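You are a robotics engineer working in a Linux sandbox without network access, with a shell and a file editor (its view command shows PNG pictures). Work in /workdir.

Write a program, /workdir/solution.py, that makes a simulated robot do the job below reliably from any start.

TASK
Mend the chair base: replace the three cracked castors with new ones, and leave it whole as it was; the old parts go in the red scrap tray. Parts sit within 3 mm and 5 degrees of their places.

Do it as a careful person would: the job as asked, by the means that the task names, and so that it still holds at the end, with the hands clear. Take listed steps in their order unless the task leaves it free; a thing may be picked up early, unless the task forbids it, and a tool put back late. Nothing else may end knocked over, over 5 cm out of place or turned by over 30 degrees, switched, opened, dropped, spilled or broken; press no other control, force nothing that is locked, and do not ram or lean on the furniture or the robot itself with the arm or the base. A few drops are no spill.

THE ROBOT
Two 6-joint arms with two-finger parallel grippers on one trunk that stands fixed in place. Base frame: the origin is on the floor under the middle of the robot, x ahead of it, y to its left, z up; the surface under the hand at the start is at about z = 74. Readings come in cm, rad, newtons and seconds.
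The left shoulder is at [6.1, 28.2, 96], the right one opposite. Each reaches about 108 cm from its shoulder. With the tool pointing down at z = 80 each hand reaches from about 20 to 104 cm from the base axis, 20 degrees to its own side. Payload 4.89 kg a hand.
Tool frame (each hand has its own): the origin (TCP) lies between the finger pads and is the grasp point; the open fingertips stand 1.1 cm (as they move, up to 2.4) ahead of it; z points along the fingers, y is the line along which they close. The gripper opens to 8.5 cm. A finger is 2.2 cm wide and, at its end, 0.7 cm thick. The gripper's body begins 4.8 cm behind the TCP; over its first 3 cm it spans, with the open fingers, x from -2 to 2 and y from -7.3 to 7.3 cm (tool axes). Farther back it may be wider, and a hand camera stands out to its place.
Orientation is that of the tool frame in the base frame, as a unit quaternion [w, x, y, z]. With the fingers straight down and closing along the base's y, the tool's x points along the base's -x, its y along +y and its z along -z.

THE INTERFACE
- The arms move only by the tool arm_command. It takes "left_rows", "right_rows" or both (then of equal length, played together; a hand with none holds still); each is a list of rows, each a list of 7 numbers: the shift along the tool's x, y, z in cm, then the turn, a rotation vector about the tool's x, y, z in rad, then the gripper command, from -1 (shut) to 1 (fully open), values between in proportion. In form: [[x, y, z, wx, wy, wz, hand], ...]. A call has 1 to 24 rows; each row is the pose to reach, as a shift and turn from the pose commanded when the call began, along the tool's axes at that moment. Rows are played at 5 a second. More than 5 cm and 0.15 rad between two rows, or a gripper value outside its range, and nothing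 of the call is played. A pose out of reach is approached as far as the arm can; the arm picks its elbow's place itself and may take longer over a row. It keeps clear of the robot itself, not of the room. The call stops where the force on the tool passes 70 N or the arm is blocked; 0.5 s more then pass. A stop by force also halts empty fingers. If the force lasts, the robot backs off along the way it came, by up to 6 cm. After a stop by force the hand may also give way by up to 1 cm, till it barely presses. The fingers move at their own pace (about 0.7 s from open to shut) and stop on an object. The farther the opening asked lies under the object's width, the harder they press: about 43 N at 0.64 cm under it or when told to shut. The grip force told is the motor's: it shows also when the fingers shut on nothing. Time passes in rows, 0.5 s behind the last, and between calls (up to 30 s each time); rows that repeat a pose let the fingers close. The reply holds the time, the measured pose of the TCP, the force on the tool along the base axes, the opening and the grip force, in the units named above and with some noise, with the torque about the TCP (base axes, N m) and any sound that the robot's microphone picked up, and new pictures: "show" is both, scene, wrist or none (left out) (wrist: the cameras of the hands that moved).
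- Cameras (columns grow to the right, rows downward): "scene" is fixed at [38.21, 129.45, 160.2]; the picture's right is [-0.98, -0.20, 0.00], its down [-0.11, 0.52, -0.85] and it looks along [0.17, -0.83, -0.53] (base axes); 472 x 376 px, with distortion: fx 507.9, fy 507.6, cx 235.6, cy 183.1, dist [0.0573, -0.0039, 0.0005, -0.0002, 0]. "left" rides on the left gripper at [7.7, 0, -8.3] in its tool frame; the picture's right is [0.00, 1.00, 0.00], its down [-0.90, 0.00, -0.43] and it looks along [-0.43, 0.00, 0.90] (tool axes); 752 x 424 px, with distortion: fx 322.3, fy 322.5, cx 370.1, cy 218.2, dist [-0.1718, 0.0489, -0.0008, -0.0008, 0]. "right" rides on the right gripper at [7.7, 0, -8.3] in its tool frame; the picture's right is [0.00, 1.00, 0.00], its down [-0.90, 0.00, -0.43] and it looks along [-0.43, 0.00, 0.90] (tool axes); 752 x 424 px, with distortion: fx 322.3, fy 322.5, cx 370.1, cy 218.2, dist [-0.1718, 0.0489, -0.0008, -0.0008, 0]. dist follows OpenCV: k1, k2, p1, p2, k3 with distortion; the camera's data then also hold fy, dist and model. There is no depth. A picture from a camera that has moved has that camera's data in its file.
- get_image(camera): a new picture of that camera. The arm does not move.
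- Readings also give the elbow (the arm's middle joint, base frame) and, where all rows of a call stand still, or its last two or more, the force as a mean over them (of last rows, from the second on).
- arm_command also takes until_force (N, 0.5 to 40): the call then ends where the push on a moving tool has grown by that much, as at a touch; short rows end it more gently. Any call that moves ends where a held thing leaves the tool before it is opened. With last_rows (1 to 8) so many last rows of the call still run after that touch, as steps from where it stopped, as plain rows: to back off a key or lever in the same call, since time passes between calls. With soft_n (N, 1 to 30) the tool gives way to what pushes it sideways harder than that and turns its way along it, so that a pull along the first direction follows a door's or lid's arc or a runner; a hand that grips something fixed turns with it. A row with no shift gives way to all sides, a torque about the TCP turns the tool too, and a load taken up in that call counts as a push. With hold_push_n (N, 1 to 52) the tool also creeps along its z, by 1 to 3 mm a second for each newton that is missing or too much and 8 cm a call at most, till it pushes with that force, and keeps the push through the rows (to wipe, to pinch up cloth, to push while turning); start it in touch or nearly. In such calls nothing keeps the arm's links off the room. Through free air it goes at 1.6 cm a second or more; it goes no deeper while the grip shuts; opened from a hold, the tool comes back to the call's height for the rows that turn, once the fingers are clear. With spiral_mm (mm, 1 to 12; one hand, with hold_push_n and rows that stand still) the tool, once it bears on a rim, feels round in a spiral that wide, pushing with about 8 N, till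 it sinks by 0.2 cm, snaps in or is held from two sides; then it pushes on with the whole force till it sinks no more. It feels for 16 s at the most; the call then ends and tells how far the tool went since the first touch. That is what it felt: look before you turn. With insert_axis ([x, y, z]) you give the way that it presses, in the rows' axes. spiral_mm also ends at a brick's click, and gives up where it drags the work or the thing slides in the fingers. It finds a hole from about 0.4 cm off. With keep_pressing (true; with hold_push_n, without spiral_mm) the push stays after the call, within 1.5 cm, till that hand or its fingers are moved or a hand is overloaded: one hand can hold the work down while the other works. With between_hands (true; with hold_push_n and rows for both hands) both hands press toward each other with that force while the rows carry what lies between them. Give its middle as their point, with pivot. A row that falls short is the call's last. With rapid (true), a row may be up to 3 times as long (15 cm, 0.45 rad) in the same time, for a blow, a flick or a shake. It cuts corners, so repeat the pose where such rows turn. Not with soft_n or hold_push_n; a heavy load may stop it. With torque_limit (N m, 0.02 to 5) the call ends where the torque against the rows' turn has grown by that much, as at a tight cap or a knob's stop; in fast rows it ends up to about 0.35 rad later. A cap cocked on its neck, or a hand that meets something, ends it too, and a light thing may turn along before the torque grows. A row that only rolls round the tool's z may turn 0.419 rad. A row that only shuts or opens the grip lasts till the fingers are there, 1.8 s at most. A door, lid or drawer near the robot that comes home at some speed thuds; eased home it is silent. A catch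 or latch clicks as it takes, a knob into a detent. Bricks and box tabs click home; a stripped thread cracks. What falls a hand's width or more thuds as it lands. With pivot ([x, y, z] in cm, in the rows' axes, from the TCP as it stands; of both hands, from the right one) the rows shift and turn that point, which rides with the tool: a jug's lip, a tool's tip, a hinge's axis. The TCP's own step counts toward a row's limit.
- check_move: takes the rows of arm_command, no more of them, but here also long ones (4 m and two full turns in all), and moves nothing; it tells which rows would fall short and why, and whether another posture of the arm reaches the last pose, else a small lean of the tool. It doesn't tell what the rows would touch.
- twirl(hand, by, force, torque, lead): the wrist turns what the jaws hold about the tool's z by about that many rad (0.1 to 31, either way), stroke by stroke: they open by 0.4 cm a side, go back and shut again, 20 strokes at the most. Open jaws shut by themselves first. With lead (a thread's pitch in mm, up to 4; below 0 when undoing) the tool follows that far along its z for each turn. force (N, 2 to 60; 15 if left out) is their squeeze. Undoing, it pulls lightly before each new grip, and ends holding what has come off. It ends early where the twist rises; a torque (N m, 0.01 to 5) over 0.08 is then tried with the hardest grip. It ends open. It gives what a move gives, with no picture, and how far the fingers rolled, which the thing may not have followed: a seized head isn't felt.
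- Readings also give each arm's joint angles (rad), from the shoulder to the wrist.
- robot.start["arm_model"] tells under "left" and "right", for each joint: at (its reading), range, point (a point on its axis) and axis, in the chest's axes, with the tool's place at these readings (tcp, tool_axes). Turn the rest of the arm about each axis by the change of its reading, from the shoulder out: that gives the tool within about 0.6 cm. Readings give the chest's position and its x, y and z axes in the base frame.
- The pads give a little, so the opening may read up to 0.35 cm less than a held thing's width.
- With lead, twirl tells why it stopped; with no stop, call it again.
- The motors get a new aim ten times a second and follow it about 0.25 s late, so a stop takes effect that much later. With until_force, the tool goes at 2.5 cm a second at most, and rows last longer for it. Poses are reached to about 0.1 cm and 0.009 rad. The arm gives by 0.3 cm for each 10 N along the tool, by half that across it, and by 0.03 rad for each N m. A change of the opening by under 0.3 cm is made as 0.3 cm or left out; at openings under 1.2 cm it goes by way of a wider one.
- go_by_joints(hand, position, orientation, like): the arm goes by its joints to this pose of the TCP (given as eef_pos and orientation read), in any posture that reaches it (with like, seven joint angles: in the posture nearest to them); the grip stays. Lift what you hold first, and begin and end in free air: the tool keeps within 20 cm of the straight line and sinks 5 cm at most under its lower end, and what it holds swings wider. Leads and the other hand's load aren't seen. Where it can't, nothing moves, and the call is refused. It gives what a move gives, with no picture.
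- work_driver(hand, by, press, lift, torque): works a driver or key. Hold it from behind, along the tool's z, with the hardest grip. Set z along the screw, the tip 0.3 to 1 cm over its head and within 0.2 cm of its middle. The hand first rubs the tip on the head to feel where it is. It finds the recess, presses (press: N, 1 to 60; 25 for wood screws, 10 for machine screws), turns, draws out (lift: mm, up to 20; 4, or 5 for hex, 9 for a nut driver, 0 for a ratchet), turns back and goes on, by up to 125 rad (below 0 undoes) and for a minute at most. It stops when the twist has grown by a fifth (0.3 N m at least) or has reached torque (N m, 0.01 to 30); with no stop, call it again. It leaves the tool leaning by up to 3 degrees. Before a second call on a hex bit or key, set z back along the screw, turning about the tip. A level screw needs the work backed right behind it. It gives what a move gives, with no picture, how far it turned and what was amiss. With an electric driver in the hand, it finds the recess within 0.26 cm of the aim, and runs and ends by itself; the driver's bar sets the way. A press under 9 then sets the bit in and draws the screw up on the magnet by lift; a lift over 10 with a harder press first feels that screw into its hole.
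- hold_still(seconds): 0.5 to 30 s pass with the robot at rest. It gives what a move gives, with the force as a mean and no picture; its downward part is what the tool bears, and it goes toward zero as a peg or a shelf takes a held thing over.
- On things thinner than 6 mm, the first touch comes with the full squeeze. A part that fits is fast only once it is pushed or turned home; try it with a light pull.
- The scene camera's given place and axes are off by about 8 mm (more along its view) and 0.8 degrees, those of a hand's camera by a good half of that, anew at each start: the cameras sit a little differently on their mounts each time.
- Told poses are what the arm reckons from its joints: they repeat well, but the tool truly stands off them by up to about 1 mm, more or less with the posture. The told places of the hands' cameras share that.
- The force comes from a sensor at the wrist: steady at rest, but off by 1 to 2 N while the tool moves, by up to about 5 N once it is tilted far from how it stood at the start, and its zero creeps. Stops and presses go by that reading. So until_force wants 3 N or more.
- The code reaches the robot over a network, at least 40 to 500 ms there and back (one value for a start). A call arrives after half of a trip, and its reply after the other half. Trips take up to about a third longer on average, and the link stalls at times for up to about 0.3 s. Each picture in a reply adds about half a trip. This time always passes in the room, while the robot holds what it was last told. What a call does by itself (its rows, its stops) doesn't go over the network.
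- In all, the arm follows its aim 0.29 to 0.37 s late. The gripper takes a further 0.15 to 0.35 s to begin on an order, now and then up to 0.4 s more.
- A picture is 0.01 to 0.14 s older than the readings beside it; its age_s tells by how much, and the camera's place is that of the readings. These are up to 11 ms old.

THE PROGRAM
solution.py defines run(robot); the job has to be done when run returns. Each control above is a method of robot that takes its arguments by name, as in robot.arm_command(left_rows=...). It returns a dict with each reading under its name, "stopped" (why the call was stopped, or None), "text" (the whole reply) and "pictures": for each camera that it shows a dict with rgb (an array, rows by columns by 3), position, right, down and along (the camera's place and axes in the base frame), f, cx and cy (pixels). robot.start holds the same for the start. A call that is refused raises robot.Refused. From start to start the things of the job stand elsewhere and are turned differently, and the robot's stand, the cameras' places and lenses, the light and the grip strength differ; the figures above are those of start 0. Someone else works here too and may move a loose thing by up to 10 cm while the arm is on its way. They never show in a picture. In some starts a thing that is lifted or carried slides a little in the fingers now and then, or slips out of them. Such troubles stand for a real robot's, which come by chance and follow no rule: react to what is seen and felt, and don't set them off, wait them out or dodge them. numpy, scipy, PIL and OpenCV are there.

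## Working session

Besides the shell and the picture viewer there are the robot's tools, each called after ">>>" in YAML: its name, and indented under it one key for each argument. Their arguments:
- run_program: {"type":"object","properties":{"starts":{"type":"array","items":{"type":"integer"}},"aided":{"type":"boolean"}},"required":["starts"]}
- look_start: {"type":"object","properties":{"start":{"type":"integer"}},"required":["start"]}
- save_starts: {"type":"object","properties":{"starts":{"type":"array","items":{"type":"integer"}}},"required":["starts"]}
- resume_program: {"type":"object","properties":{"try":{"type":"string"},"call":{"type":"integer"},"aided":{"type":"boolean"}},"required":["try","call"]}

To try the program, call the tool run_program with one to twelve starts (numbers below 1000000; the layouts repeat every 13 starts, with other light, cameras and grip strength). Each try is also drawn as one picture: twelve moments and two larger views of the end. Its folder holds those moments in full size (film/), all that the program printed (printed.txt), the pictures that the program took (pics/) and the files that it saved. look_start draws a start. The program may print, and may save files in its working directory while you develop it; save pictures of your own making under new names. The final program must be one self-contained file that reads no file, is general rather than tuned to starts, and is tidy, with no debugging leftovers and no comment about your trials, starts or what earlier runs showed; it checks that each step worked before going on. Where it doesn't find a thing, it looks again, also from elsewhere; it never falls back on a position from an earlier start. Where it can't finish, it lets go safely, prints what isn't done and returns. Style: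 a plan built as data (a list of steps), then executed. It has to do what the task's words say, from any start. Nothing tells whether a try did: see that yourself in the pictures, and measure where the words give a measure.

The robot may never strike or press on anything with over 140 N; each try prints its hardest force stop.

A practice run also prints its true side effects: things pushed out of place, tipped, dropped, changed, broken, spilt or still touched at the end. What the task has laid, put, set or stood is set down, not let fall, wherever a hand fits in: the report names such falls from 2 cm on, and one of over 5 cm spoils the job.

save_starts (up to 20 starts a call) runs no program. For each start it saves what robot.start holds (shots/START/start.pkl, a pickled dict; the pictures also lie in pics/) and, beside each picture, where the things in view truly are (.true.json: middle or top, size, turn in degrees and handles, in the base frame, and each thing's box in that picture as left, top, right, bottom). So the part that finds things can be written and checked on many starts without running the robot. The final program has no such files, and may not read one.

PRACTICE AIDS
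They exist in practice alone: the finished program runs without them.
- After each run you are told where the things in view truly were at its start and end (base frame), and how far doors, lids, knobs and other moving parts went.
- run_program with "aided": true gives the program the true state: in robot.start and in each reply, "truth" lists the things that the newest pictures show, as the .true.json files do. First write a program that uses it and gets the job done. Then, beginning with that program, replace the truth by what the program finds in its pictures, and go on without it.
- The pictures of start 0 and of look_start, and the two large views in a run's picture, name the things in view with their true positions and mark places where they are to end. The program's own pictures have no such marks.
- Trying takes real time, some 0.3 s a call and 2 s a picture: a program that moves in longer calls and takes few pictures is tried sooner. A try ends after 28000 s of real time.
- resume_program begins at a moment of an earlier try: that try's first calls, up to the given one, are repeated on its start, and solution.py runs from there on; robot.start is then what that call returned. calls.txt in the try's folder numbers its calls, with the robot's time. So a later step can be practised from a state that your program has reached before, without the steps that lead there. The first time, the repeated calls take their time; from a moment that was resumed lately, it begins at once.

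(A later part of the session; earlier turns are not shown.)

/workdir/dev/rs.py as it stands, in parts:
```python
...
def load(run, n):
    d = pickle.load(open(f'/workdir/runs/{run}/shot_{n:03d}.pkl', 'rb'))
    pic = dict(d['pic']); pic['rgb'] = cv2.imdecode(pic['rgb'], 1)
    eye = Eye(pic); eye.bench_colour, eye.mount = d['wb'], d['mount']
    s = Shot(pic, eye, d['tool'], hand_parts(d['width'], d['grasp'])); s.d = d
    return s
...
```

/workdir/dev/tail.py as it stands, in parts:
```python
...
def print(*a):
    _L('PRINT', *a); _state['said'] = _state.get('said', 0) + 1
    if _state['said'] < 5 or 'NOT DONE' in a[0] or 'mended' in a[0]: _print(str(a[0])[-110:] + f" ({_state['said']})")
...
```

```bash
cd /workdir && sed -n 600,620p solution.py && sed -n 1441,1736p solution.py
```

```text
    def missing(self):
        """The kinds of which fewer are known than there are."""
        known = [thing.kind for thing in (*self.scene, self.held) if thing]
        return [kind for kind, number in NUMBERS.items() if known.count(kind) < number]

    def in_socket(self, pose):
        return any(norm(pose[:3, 3] - socket.mouth) < 4.5 for socket in self.sockets)

    def in_tray(self, castor):
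        if "tray" not in self.props:
            return False
        x, y, z = placed(inv(self.props["tray"].pose), castor.place)[0]
        return abs(x) < TRAY_HALF[0] - 1.5 and abs(y) < TRAY_HALF[1] - 1.5 and z < 6.5

    def scrapped(self, castor):
        return castor.kind == "cracked" and self.in_tray(castor)

    def lying_about(self, kind):
        return [castor for castor in self.loose if castor.kind == kind and not self.scrapped(castor)]

    def on_bench(self, x, y, margin=0.0, side_margin=0.0):
    def pick_up_fallen(self, goals):
        """Take up a cracked castor that fell into the tray, to set it down properly; whether there was one to take."""
        fallen = [castor for castor in self.world.loose if self.world.scrapped(castor) and castor not in self.seen_to]
        move = next(self.planner.moves(fallen, ALL_GRASPS, goals), None)
        self.seen_to += [move.castor] if move else fallen
        if move:
            self.pick_up(move)
        return move is not None

    def goal_in_reach(self, goals):
        """The best of the goals for the castor as it is held now."""
        arm, planner = self.arm, self.planner
        found = planner.pairings(arm, self.world.held, [Choice(arm.grasp, 0.0)], goals)
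        balls, solids = hand_balls(arm.width, arm.grasp), self.world.obstacles()
        for _, move in sorted(found, key=lambda entry: entry[0])[:6]:
            if planner.way_out(arm, arm.pose, planner.hover(move.goal) @ arm.grasp, balls, solids) is not None:
                return move.goal
        return None

    def carry(self, goals):
        """Bring the held castor over the best of the goals, and tell which that is."""
        arm, goal = self.arm, self.goal_in_reach(goals)
        if goal is None:
            raise Setback("the castor can't be brought to its place as it is held")
        self.planner.failed.append(goal @ arm.grasp)
        self.focus = None
        self.travel(arm, self.planner.hover(goal) @ arm.grasp)
        self.planner.failed.pop()
        return goal

    def aim(self, goals):
        """Carry the held castor over a goal, and again if it is seen to have slid on the way."""
        for _ in range(4):
            goal, grasp = self.carry(goals), self.arm.grasp
            self.measure_grasp(self.arm, self.arm.shot())
            if close(self.arm.grasp, grasp, 0.4, 5):
                return goal
        raise Setback("the castor keeps sliding in the fingers")

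    def set_down(self, goals):
        """Lower the held castor till it touches, and let go."""
        arm, world, castor = self.arm, self.world, self.world.held
        goal = castor.pose = self.carry(goals)
        if world.in_tray(castor):
            tray = world.props["tray"]
            planned = tray.pose
            if world.confirm(tray, [arm.shot()]) is False or not close(tray.pose, planned, 0.7, 4):
                raise Setback("the tray no longer stands where it did")
        tool = goal @ arm.grasp
        self.planner.failed.append(tool)
        arm.settle(self.planner.hover(goal) @ arm.grasp)
        start = arm.pose
        free = (arm.follow(line(start, raised(tool, 1.2)), until_force=5)
                and arm.follow(line(arm.pose, raised(tool, -2.0), 0.14), until_force=4))
        if free or arm.pose[2, 3] > tool[2, 3] + 1.3 + min(self.setbacks, 2):
            arm.go(line(arm.pose, start))
            raise Setback("the castor did not come to rest where it should")
        self.planner.failed.pop()
        world.loose.append(castor)
        self.seen_to.append(castor)
        self.focus = castor.place
        self.back_off(arm)
        if world.confirm(castor, [arm.shot()]) is False:
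            raise Setback("the castor did not stay where it was laid")

    def lay_aside(self):
        """Free the hand of the castor that it may hold."""
        castor = self.world.held
        if castor:
            castor.pose = self.arm.pose @ inv(self.arm.grasp)
            self.set_down(self.planner.bench_goals(castor))
            self.look_again(castor.place)

    def feel_in(self, arm, seated):
        """Lower the stem with a light push, giving way sideways; how far it stays short of home."""
        bias, force = arm.nudge(), np.zeros(3)
        for _ in range(26):
            short = arm.pose[2, 3] - seated[2, 3]
            push = 10 if 0.5 < short < STEM_LENGTH - 0.15 else 6
            if force[2] > push - 1.5 and (norm(force[:2]) < 1.0 or short < 0.5):
                break
            inside = short < STEM_LENGTH - 0.5 and force[2] < 2
            sink = 0.3 if inside and short > 0.35 else np.clip(0.025 * (push - force[2]), 0.0, 0.12)
            force = arm.nudge(-sink, 2 * force) - bias
            if short < -0.7:
                break
        return arm.pose[2, 3] - seated[2, 3]

    def is_walled_in(self, arm, direction):
        """Take the push off the stem, and feel for the hole's wall to both sides."""
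        arm.nudge(0.12)
        ahead, behind, _ = [arm.feel(distance * direction) @ direction for distance in (0.3, -0.6, 0.3)]
        return behind - ahead > 4.5

    def push_home(self, arm, limit, depth):
        """Push down in small steps till the stem snaps in, the limit or the depth is reached; then ease off."""
        bias, start, force = arm.nudge(), arm.pose, np.zeros(3)
        for _ in range(20):
            force = arm.nudge(-0.25, force) - bias
            if "snap" in str(arm.reply.get("heard")) or force[2] > limit or arm.pose[2, 3] < start[2, 3] - depth:
                break
        for _ in range(5):
            if force[2] > 2.5:
                force = arm.nudge(0.035 * force[2], force) - bias
        return bias

    def holds_fast(self, arm, bias):
        """Try the castor with a light pull."""
        start, force = arm.pose, np.zeros(3)
        for _ in range(9):
            force = arm.nudge(0.14, force) - bias
            risen = arm.pose[2, 3] - start[2, 3]
            if force[2] < -6 or risen > 0.4:
                break
        arm.nudge(0.03 * force[2] if force[2] < -6 else -risen)
        return force[2] < -6

    # ---- the steps of the plan

    def scrap(self, socket=None):
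        """Take the socket's cracked castor to the tray; without a socket, those that lie about."""
        world = self.world
        for _ in range(NUMBERS["cracked"] + 1):
            self.find_missing(["tray", "cracked"])
            if "tray" not in world.props:
                raise Setback("the scrap tray is not in sight")
            goals = self.planner.tray_goals()
            if world.held and (world.held.kind == "new" or self.goal_in_reach(goals) is None):
                self.lay_aside()
            if not world.held:
                castors = [socket.castor] if socket and socket.holds("cracked") else world.lying_about("cracked")
                if castors:
                    self.fetch(castors, ALL_GRASPS, goals)
                elif not self.pick_up_fallen(goals):
                    break
            self.set_down(goals)
        if "cracked" in world.missing and not socket:
            raise Setback("a cracked castor is not in sight")

    def stand(self, socket):
        """Stand a new castor in the socket."""
        world, goals = self.world, self.planner.socket_goals(socket)
        if not socket.holds("new"):
            self.find_missing(["new"])
        if socket.holds("new"):
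            return
        if socket.castor:
            raise Setback("the cracked castor is still in the socket")
        self.lay_aside()
        if not world.lying_about("new"):
            raise Setback("no new castor is in sight")
        self.fetch(world.lying_about("new"), FITTING_GRASPS, goals)
        arm, castor, goal = self.arm, world.held, self.aim(goals)
        self.planner.failed.append(goal @ arm.grasp)
        for along, across in SEARCH:
            closing = (goal @ arm.grasp)[:3, 1] * (1, 1, 0)
            closing /= norm(closing)
            seated = shift(*(across * closing + along * np.cross(UP, closing))) @ goal @ arm.grasp
            arm.go(line(arm.pose, raised(seated, STEM_LENGTH + 0.35), 0.4), until_force=5)
            arm.settle(raised(seated, STEM_LENGTH + 0.35))
            short = self.feel_in(arm, seated)
            if abs(short) < 0.7 and self.is_walled_in(arm, closing):
                break
            arm.go(line(arm.pose, raised(arm.pose, STEM_LENGTH + 0.7 - short), 0.4))
            self.measure_grasp(arm, arm.shot())
        else:
            raise Setback("the stem did not find the hole")
        self.planner.failed.pop()
        castor.pose, socket.castor = goal, castor
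        self.back_off(arm)

    def press(self, socket):
        """Take the standing castor from above, turn it as the old one was turned and press it home."""
        self.stand(socket)
        if socket.fast:
            return
        castor, planner = socket.castor, self.planner
        yaw, solids, options = heading(castor.pose), self.world.obstacles(castor), []
        turn = wrapped(socket.heading - yaw)
        for arm, grasp, by in product(self.arms, PRESSING_GRASPS, (turn, turn - np.copysign(360, turn))):
            yaws = np.linspace(yaw, yaw + by, int(abs(by) / 6) + 2)
            tools = np.array([raised(socket.seat(angle), 0.15) @ grasp for angle in yaws])
            if arm.room(tools, hand_balls(5.0), solids, self.world.top).min() > LEAST_GAP:
                cost = planner.costs(arm, tools[[0, -1]], solids).sum() + abs(by) / 180 + (arm is not self.arm)
                options.append((cost, arm, grasp, tools))
        cost, arm, grasp, tools = min(options, key=lambda option: option[0], default=(np.inf,) * 4)
        if cost == np.inf:
            raise Setback("no hand can get at the castor from above")
        castor.pose = raised(socket.seat(yaw), 0.1)
        self.take_hold(arm, castor, grasp)
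        arm.go(tools)
        arm.settle(tools[-1])
        castor.pose = socket.seat(socket.heading)
        socket.fast = self.holds_fast(arm, self.push_home(arm, 45, 0.5))
        self.back_off(arm)
        if not socket.fast:
            self.press_with_fingertips(arm, castor.pose @ grasp)
            self.take_hold(arm, castor, grasp)
            socket.fast = self.holds_fast(arm, arm.nudge())
            self.back_off(arm)
        if not socket.fast:
            raise Setback("the castor did not snap in")

    def press_with_fingertips(self, arm, tool):
        """Press on top of both wheels, harder than a grip on their faces could."""
        start, onto = arm.pose, raised(tool, WHEEL_RADIUS + fingertip(2.4) + 0.8)
        arm.grip(2.4)
        arm.go(line(start, onto, 0.5), until_force=8)
        self.push_home(arm, 58, 1.3)
        arm.go(line(arm.pose, start))

    def inspect(self):
        """Look the work over; what is amiss goes into the next plan."""
        world = self.world
        self.lay_aside()
        shots = list(self.tour(SURVEY, world.base.place))
        for socket in world.sockets:
            if socket.mended:
                seen = Matcher(socket.castor, shots, world.scene).agreement(socket.castor.pose) > 0.3
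                socket.fast = seen and abs(wrapped(world.measure_heading(socket, shots) - socket.heading)) < 4
        world.update(shots)

    def withdraw(self):
        arm = self.arm
        if self.world.held and self.setbacks > 2:
            arm.follow(line(arm.pose, raised(arm.pose, self.world.top - arm.pose[2, 3]), 0.3), until_force=4)
            self.back_off(arm)
        self.lay_aside()
        for arm in sorted(self.arms, key=lambda arm: arm is not self.arm):
            self.park(arm)

    def recover(self):
        """After a setback: get an empty hand free, and look afresh at the place where it happened."""
        arm = self.arm
        place = arm.pose[:3, 3] if self.focus is None else self.focus
        if arm.grasp is None or arm.width < 4.0:
            self.back_off(arm)
        to_lay_aside = self.world.held and self.world.held.kind == "new" and self.setbacks == 1
        if self.world.bench and not to_lay_aside:
            self.look_again(place)

    def attempt(self, step):
        """Do a step, in several attempts if need be; whether it worked."""
        self.setbacks = min(self.setbacks, 1)
        for _ in range(ATTEMPTS):
            try:
                if self.setbacks:
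                    with suppress(Setback):
                        self.recover()
                step.action(self, step.socket) if step.socket else step.action(self)
            except Setback as setback:
                print(f"{step.words}: {setback}")
                self.setbacks += 1
                self.planner.berth = WIDE_BERTH if isinstance(setback, HeldUp) or self.world.held else BERTH
            else:
                self.setbacks, self.planner.berth = 0, BERTH
                return True
        return False

    def carry_out(self, plan):
        """Do the steps in turn, but go no further at a socket where one has failed."""
        failed = []
        for step in plan:
            if not (step.socket and step.socket in failed) and not self.attempt(step):
                failed.append(step.socket)
        return not failed


def mending_plan(world):
    """What is still to do: the old castors out, the farthest from the tray first, then the new ones in."""
    tray = world.props.get("tray", world.base).place
    sockets = [socket for socket in world.sockets if not socket.mended]
    sockets.sort(key=lambda socket: norm(socket.mouth - tray))
    plan = [Step(f"scrap the cracked castor of leg {socket.number + 1}", Job.scrap, socket)
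            for socket in reversed(sockets) if socket.holds("cracked")]
    if len(plan) + sum(map(world.scrapped, world.loose)) < NUMBERS["cracked"]:
        plan.append(Step("scrap the cracked castors that have strayed", Job.scrap))
    for socket in sockets:
        if not socket.holds("new"):
            plan.append(Step(f"stand a new castor in leg {socket.number + 1}", Job.stand, socket))
        plan.append(Step(f"press the castor of leg {socket.number + 1} home", Job.press, socket))
    return plan


def run(robot):
    job = Job(robot)
    plan = [Step("survey the bench", Job.survey)]
    if job.carry_out(plan):
        plan = mending_plan(job.world)
        for _ in range(ROUNDS):
            if plan:
                job.carry_out(plan + [Step("look the work over", Job.inspect)])
                plan = mending_plan(job.world)
    ending = [Step("take the hands away", Job.withdraw)]
    undone = plan if job.carry_out(ending) else plan + ending
    print("\n".join(f"NOT DONE: {step.words}" for step in undone) or "The chair base is mended.")
```

```bash
cd /workdir && python3 - <<'E'
import json,glob,os
for s,(lo,hi) in {'93':(150,380),'97':(240,620)}.items():
    d=f'runs/031_start{s}'
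    T={int(l.split()[0]):float(l.split()[1]) for l in open(d+'/calls.txt') if l.split()[0].isdigit()}
    print(s)
    for f in sorted(glob.glob(d+'/pics/*.json')):
        n=int(os.path.basename(f)[:3])
        t=T.get(n,0)
        if lo<t<hi:
            j=json.load(open(f))
            print(' ',os.path.basename(f),t,j.get('position'))
E
```

```text
93
  053_right.json 151.4 [64.36, -45.92, 96.4]
  059_right.json 161.0 [65.66, -43.2, 95.16]
  087_right.json 248.4 [24.56, -26.27, 98.13]
  092_right.json 259.3 [30.39, -2.51, 105.26]
  096_right.json 270.9 [49.02, -24.51, 105.3]
  098_right.json 273.8 [34.12, -18.22, 106.45]
  101_right.json 278.5 [49.01, -8.82, 94.74]
  110_right.json 297.6 [77.9, -34.31, 95.77]
  117_right.json 310.4 [77.84, -34.27, 95.45]
  137_right.json 366.0 [63.37, -27.1, 96.43]
  145_right.json 378.5 [63.45, -30.18, 95.11]
97
  088_right.json 275.2 [27.32, -17.77, 98.25]
  091_right.json 278.4 [29.75, 6.54, 105.36]
  095_right.json 291.9 [51.31, -12.4, 105.42]
  097_right.json 298.9 [35.64, -8.44, 106.56]
  103_left.json 343.4 [45.99, -3.01, 94.4]
  113_left.json 394.1 [59.67, -28.0, 96.64]
  124_left.json 426.1 [42.22, -6.65, 98.29]
  138_left.json 475.0 [44.96, 2.38, 98.33]
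  140_left.json 481.3 [69.07, -1.85, 105.34]
  143_left.json 486.6 [53.94, -6.62, 106.7]
  146_left.json 492.1 [40.28, 7.21, 88.32]
  152_right.json 506.7 [91.46, -40.55, 90.51]
  161_right.json 530.5 [48.12, -29.68, 91.68]
  167_right.json 545.9 [46.29, -29.01, 90.66]
  187_left.json 597.9 [55.7, -28.12, 96.45]
  192_left.json 605.1 [55.7, -24.96, 95.15]
  199_right.json 617.5 [37.98, 19.72, 93.94]
```

```bash
cd /workdir && python3 - <<'E'
from PIL import Image, ImageDraw
items=[('93','101_right'),('93','110_right'),('93','117_right'),('93','145_right'),('97','152_right'),('97','161_right'),('97','167_right'),('97','192_left')]
W,H=752,424
sheet=Image.new('RGB',(W*2,H*4))
for k,(s,n) in enumerate(items):
    im=Image.open(f'runs/031_start{s}/pics/{n}.png').convert('RGB')
    ImageDraw.Draw(im).text((5,5),f'{s} {n}',fill=(255,255,0))
    sheet.paste(im,((k//4)*W,(k%4)*H))
sheet.save('dev/check_tray_031.png')
E
```

```text
(no output)
```

View /workdir/dev/check_tray_031.png

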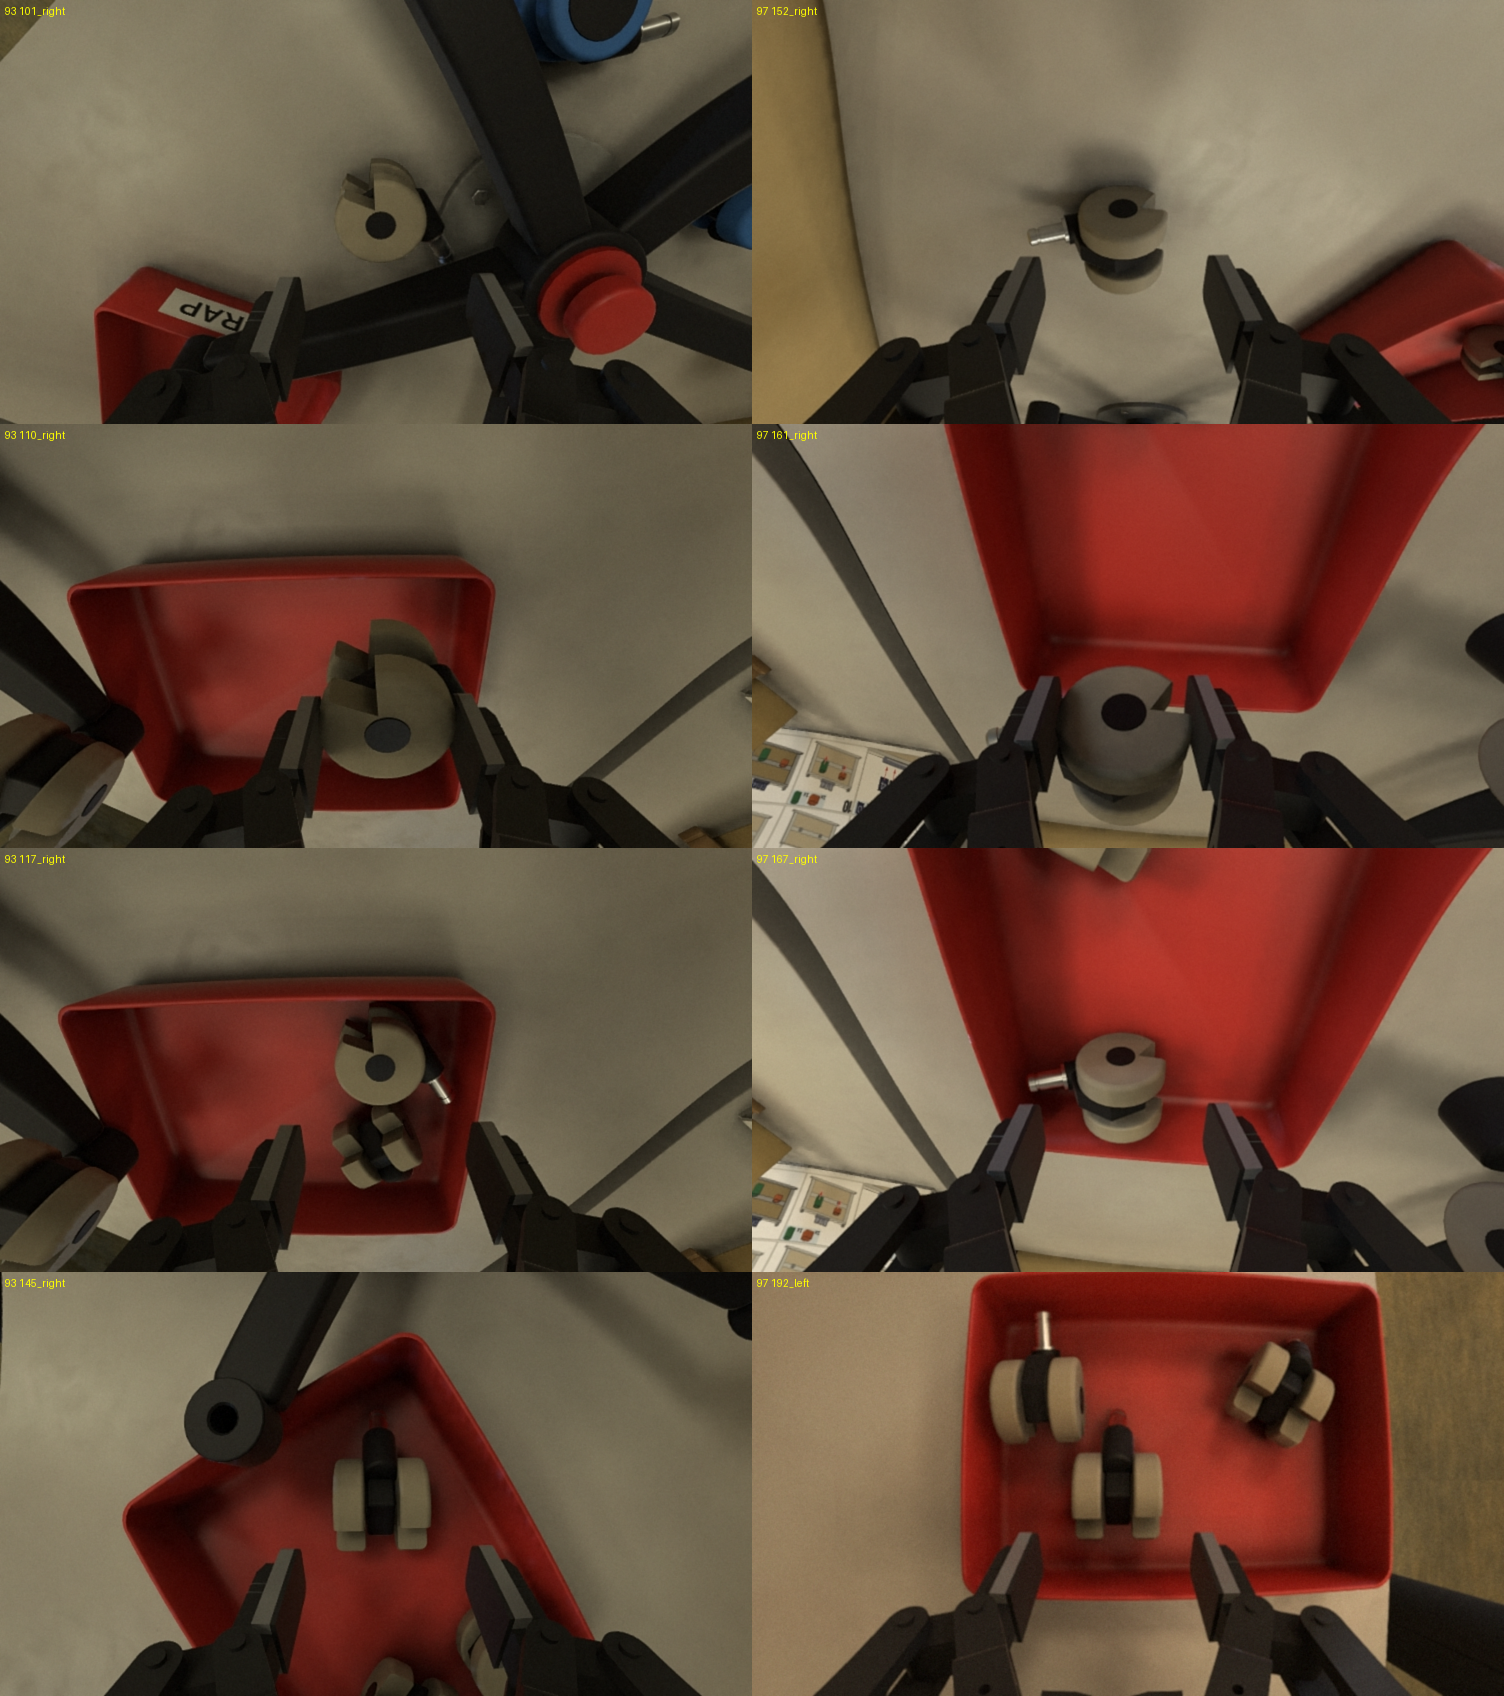

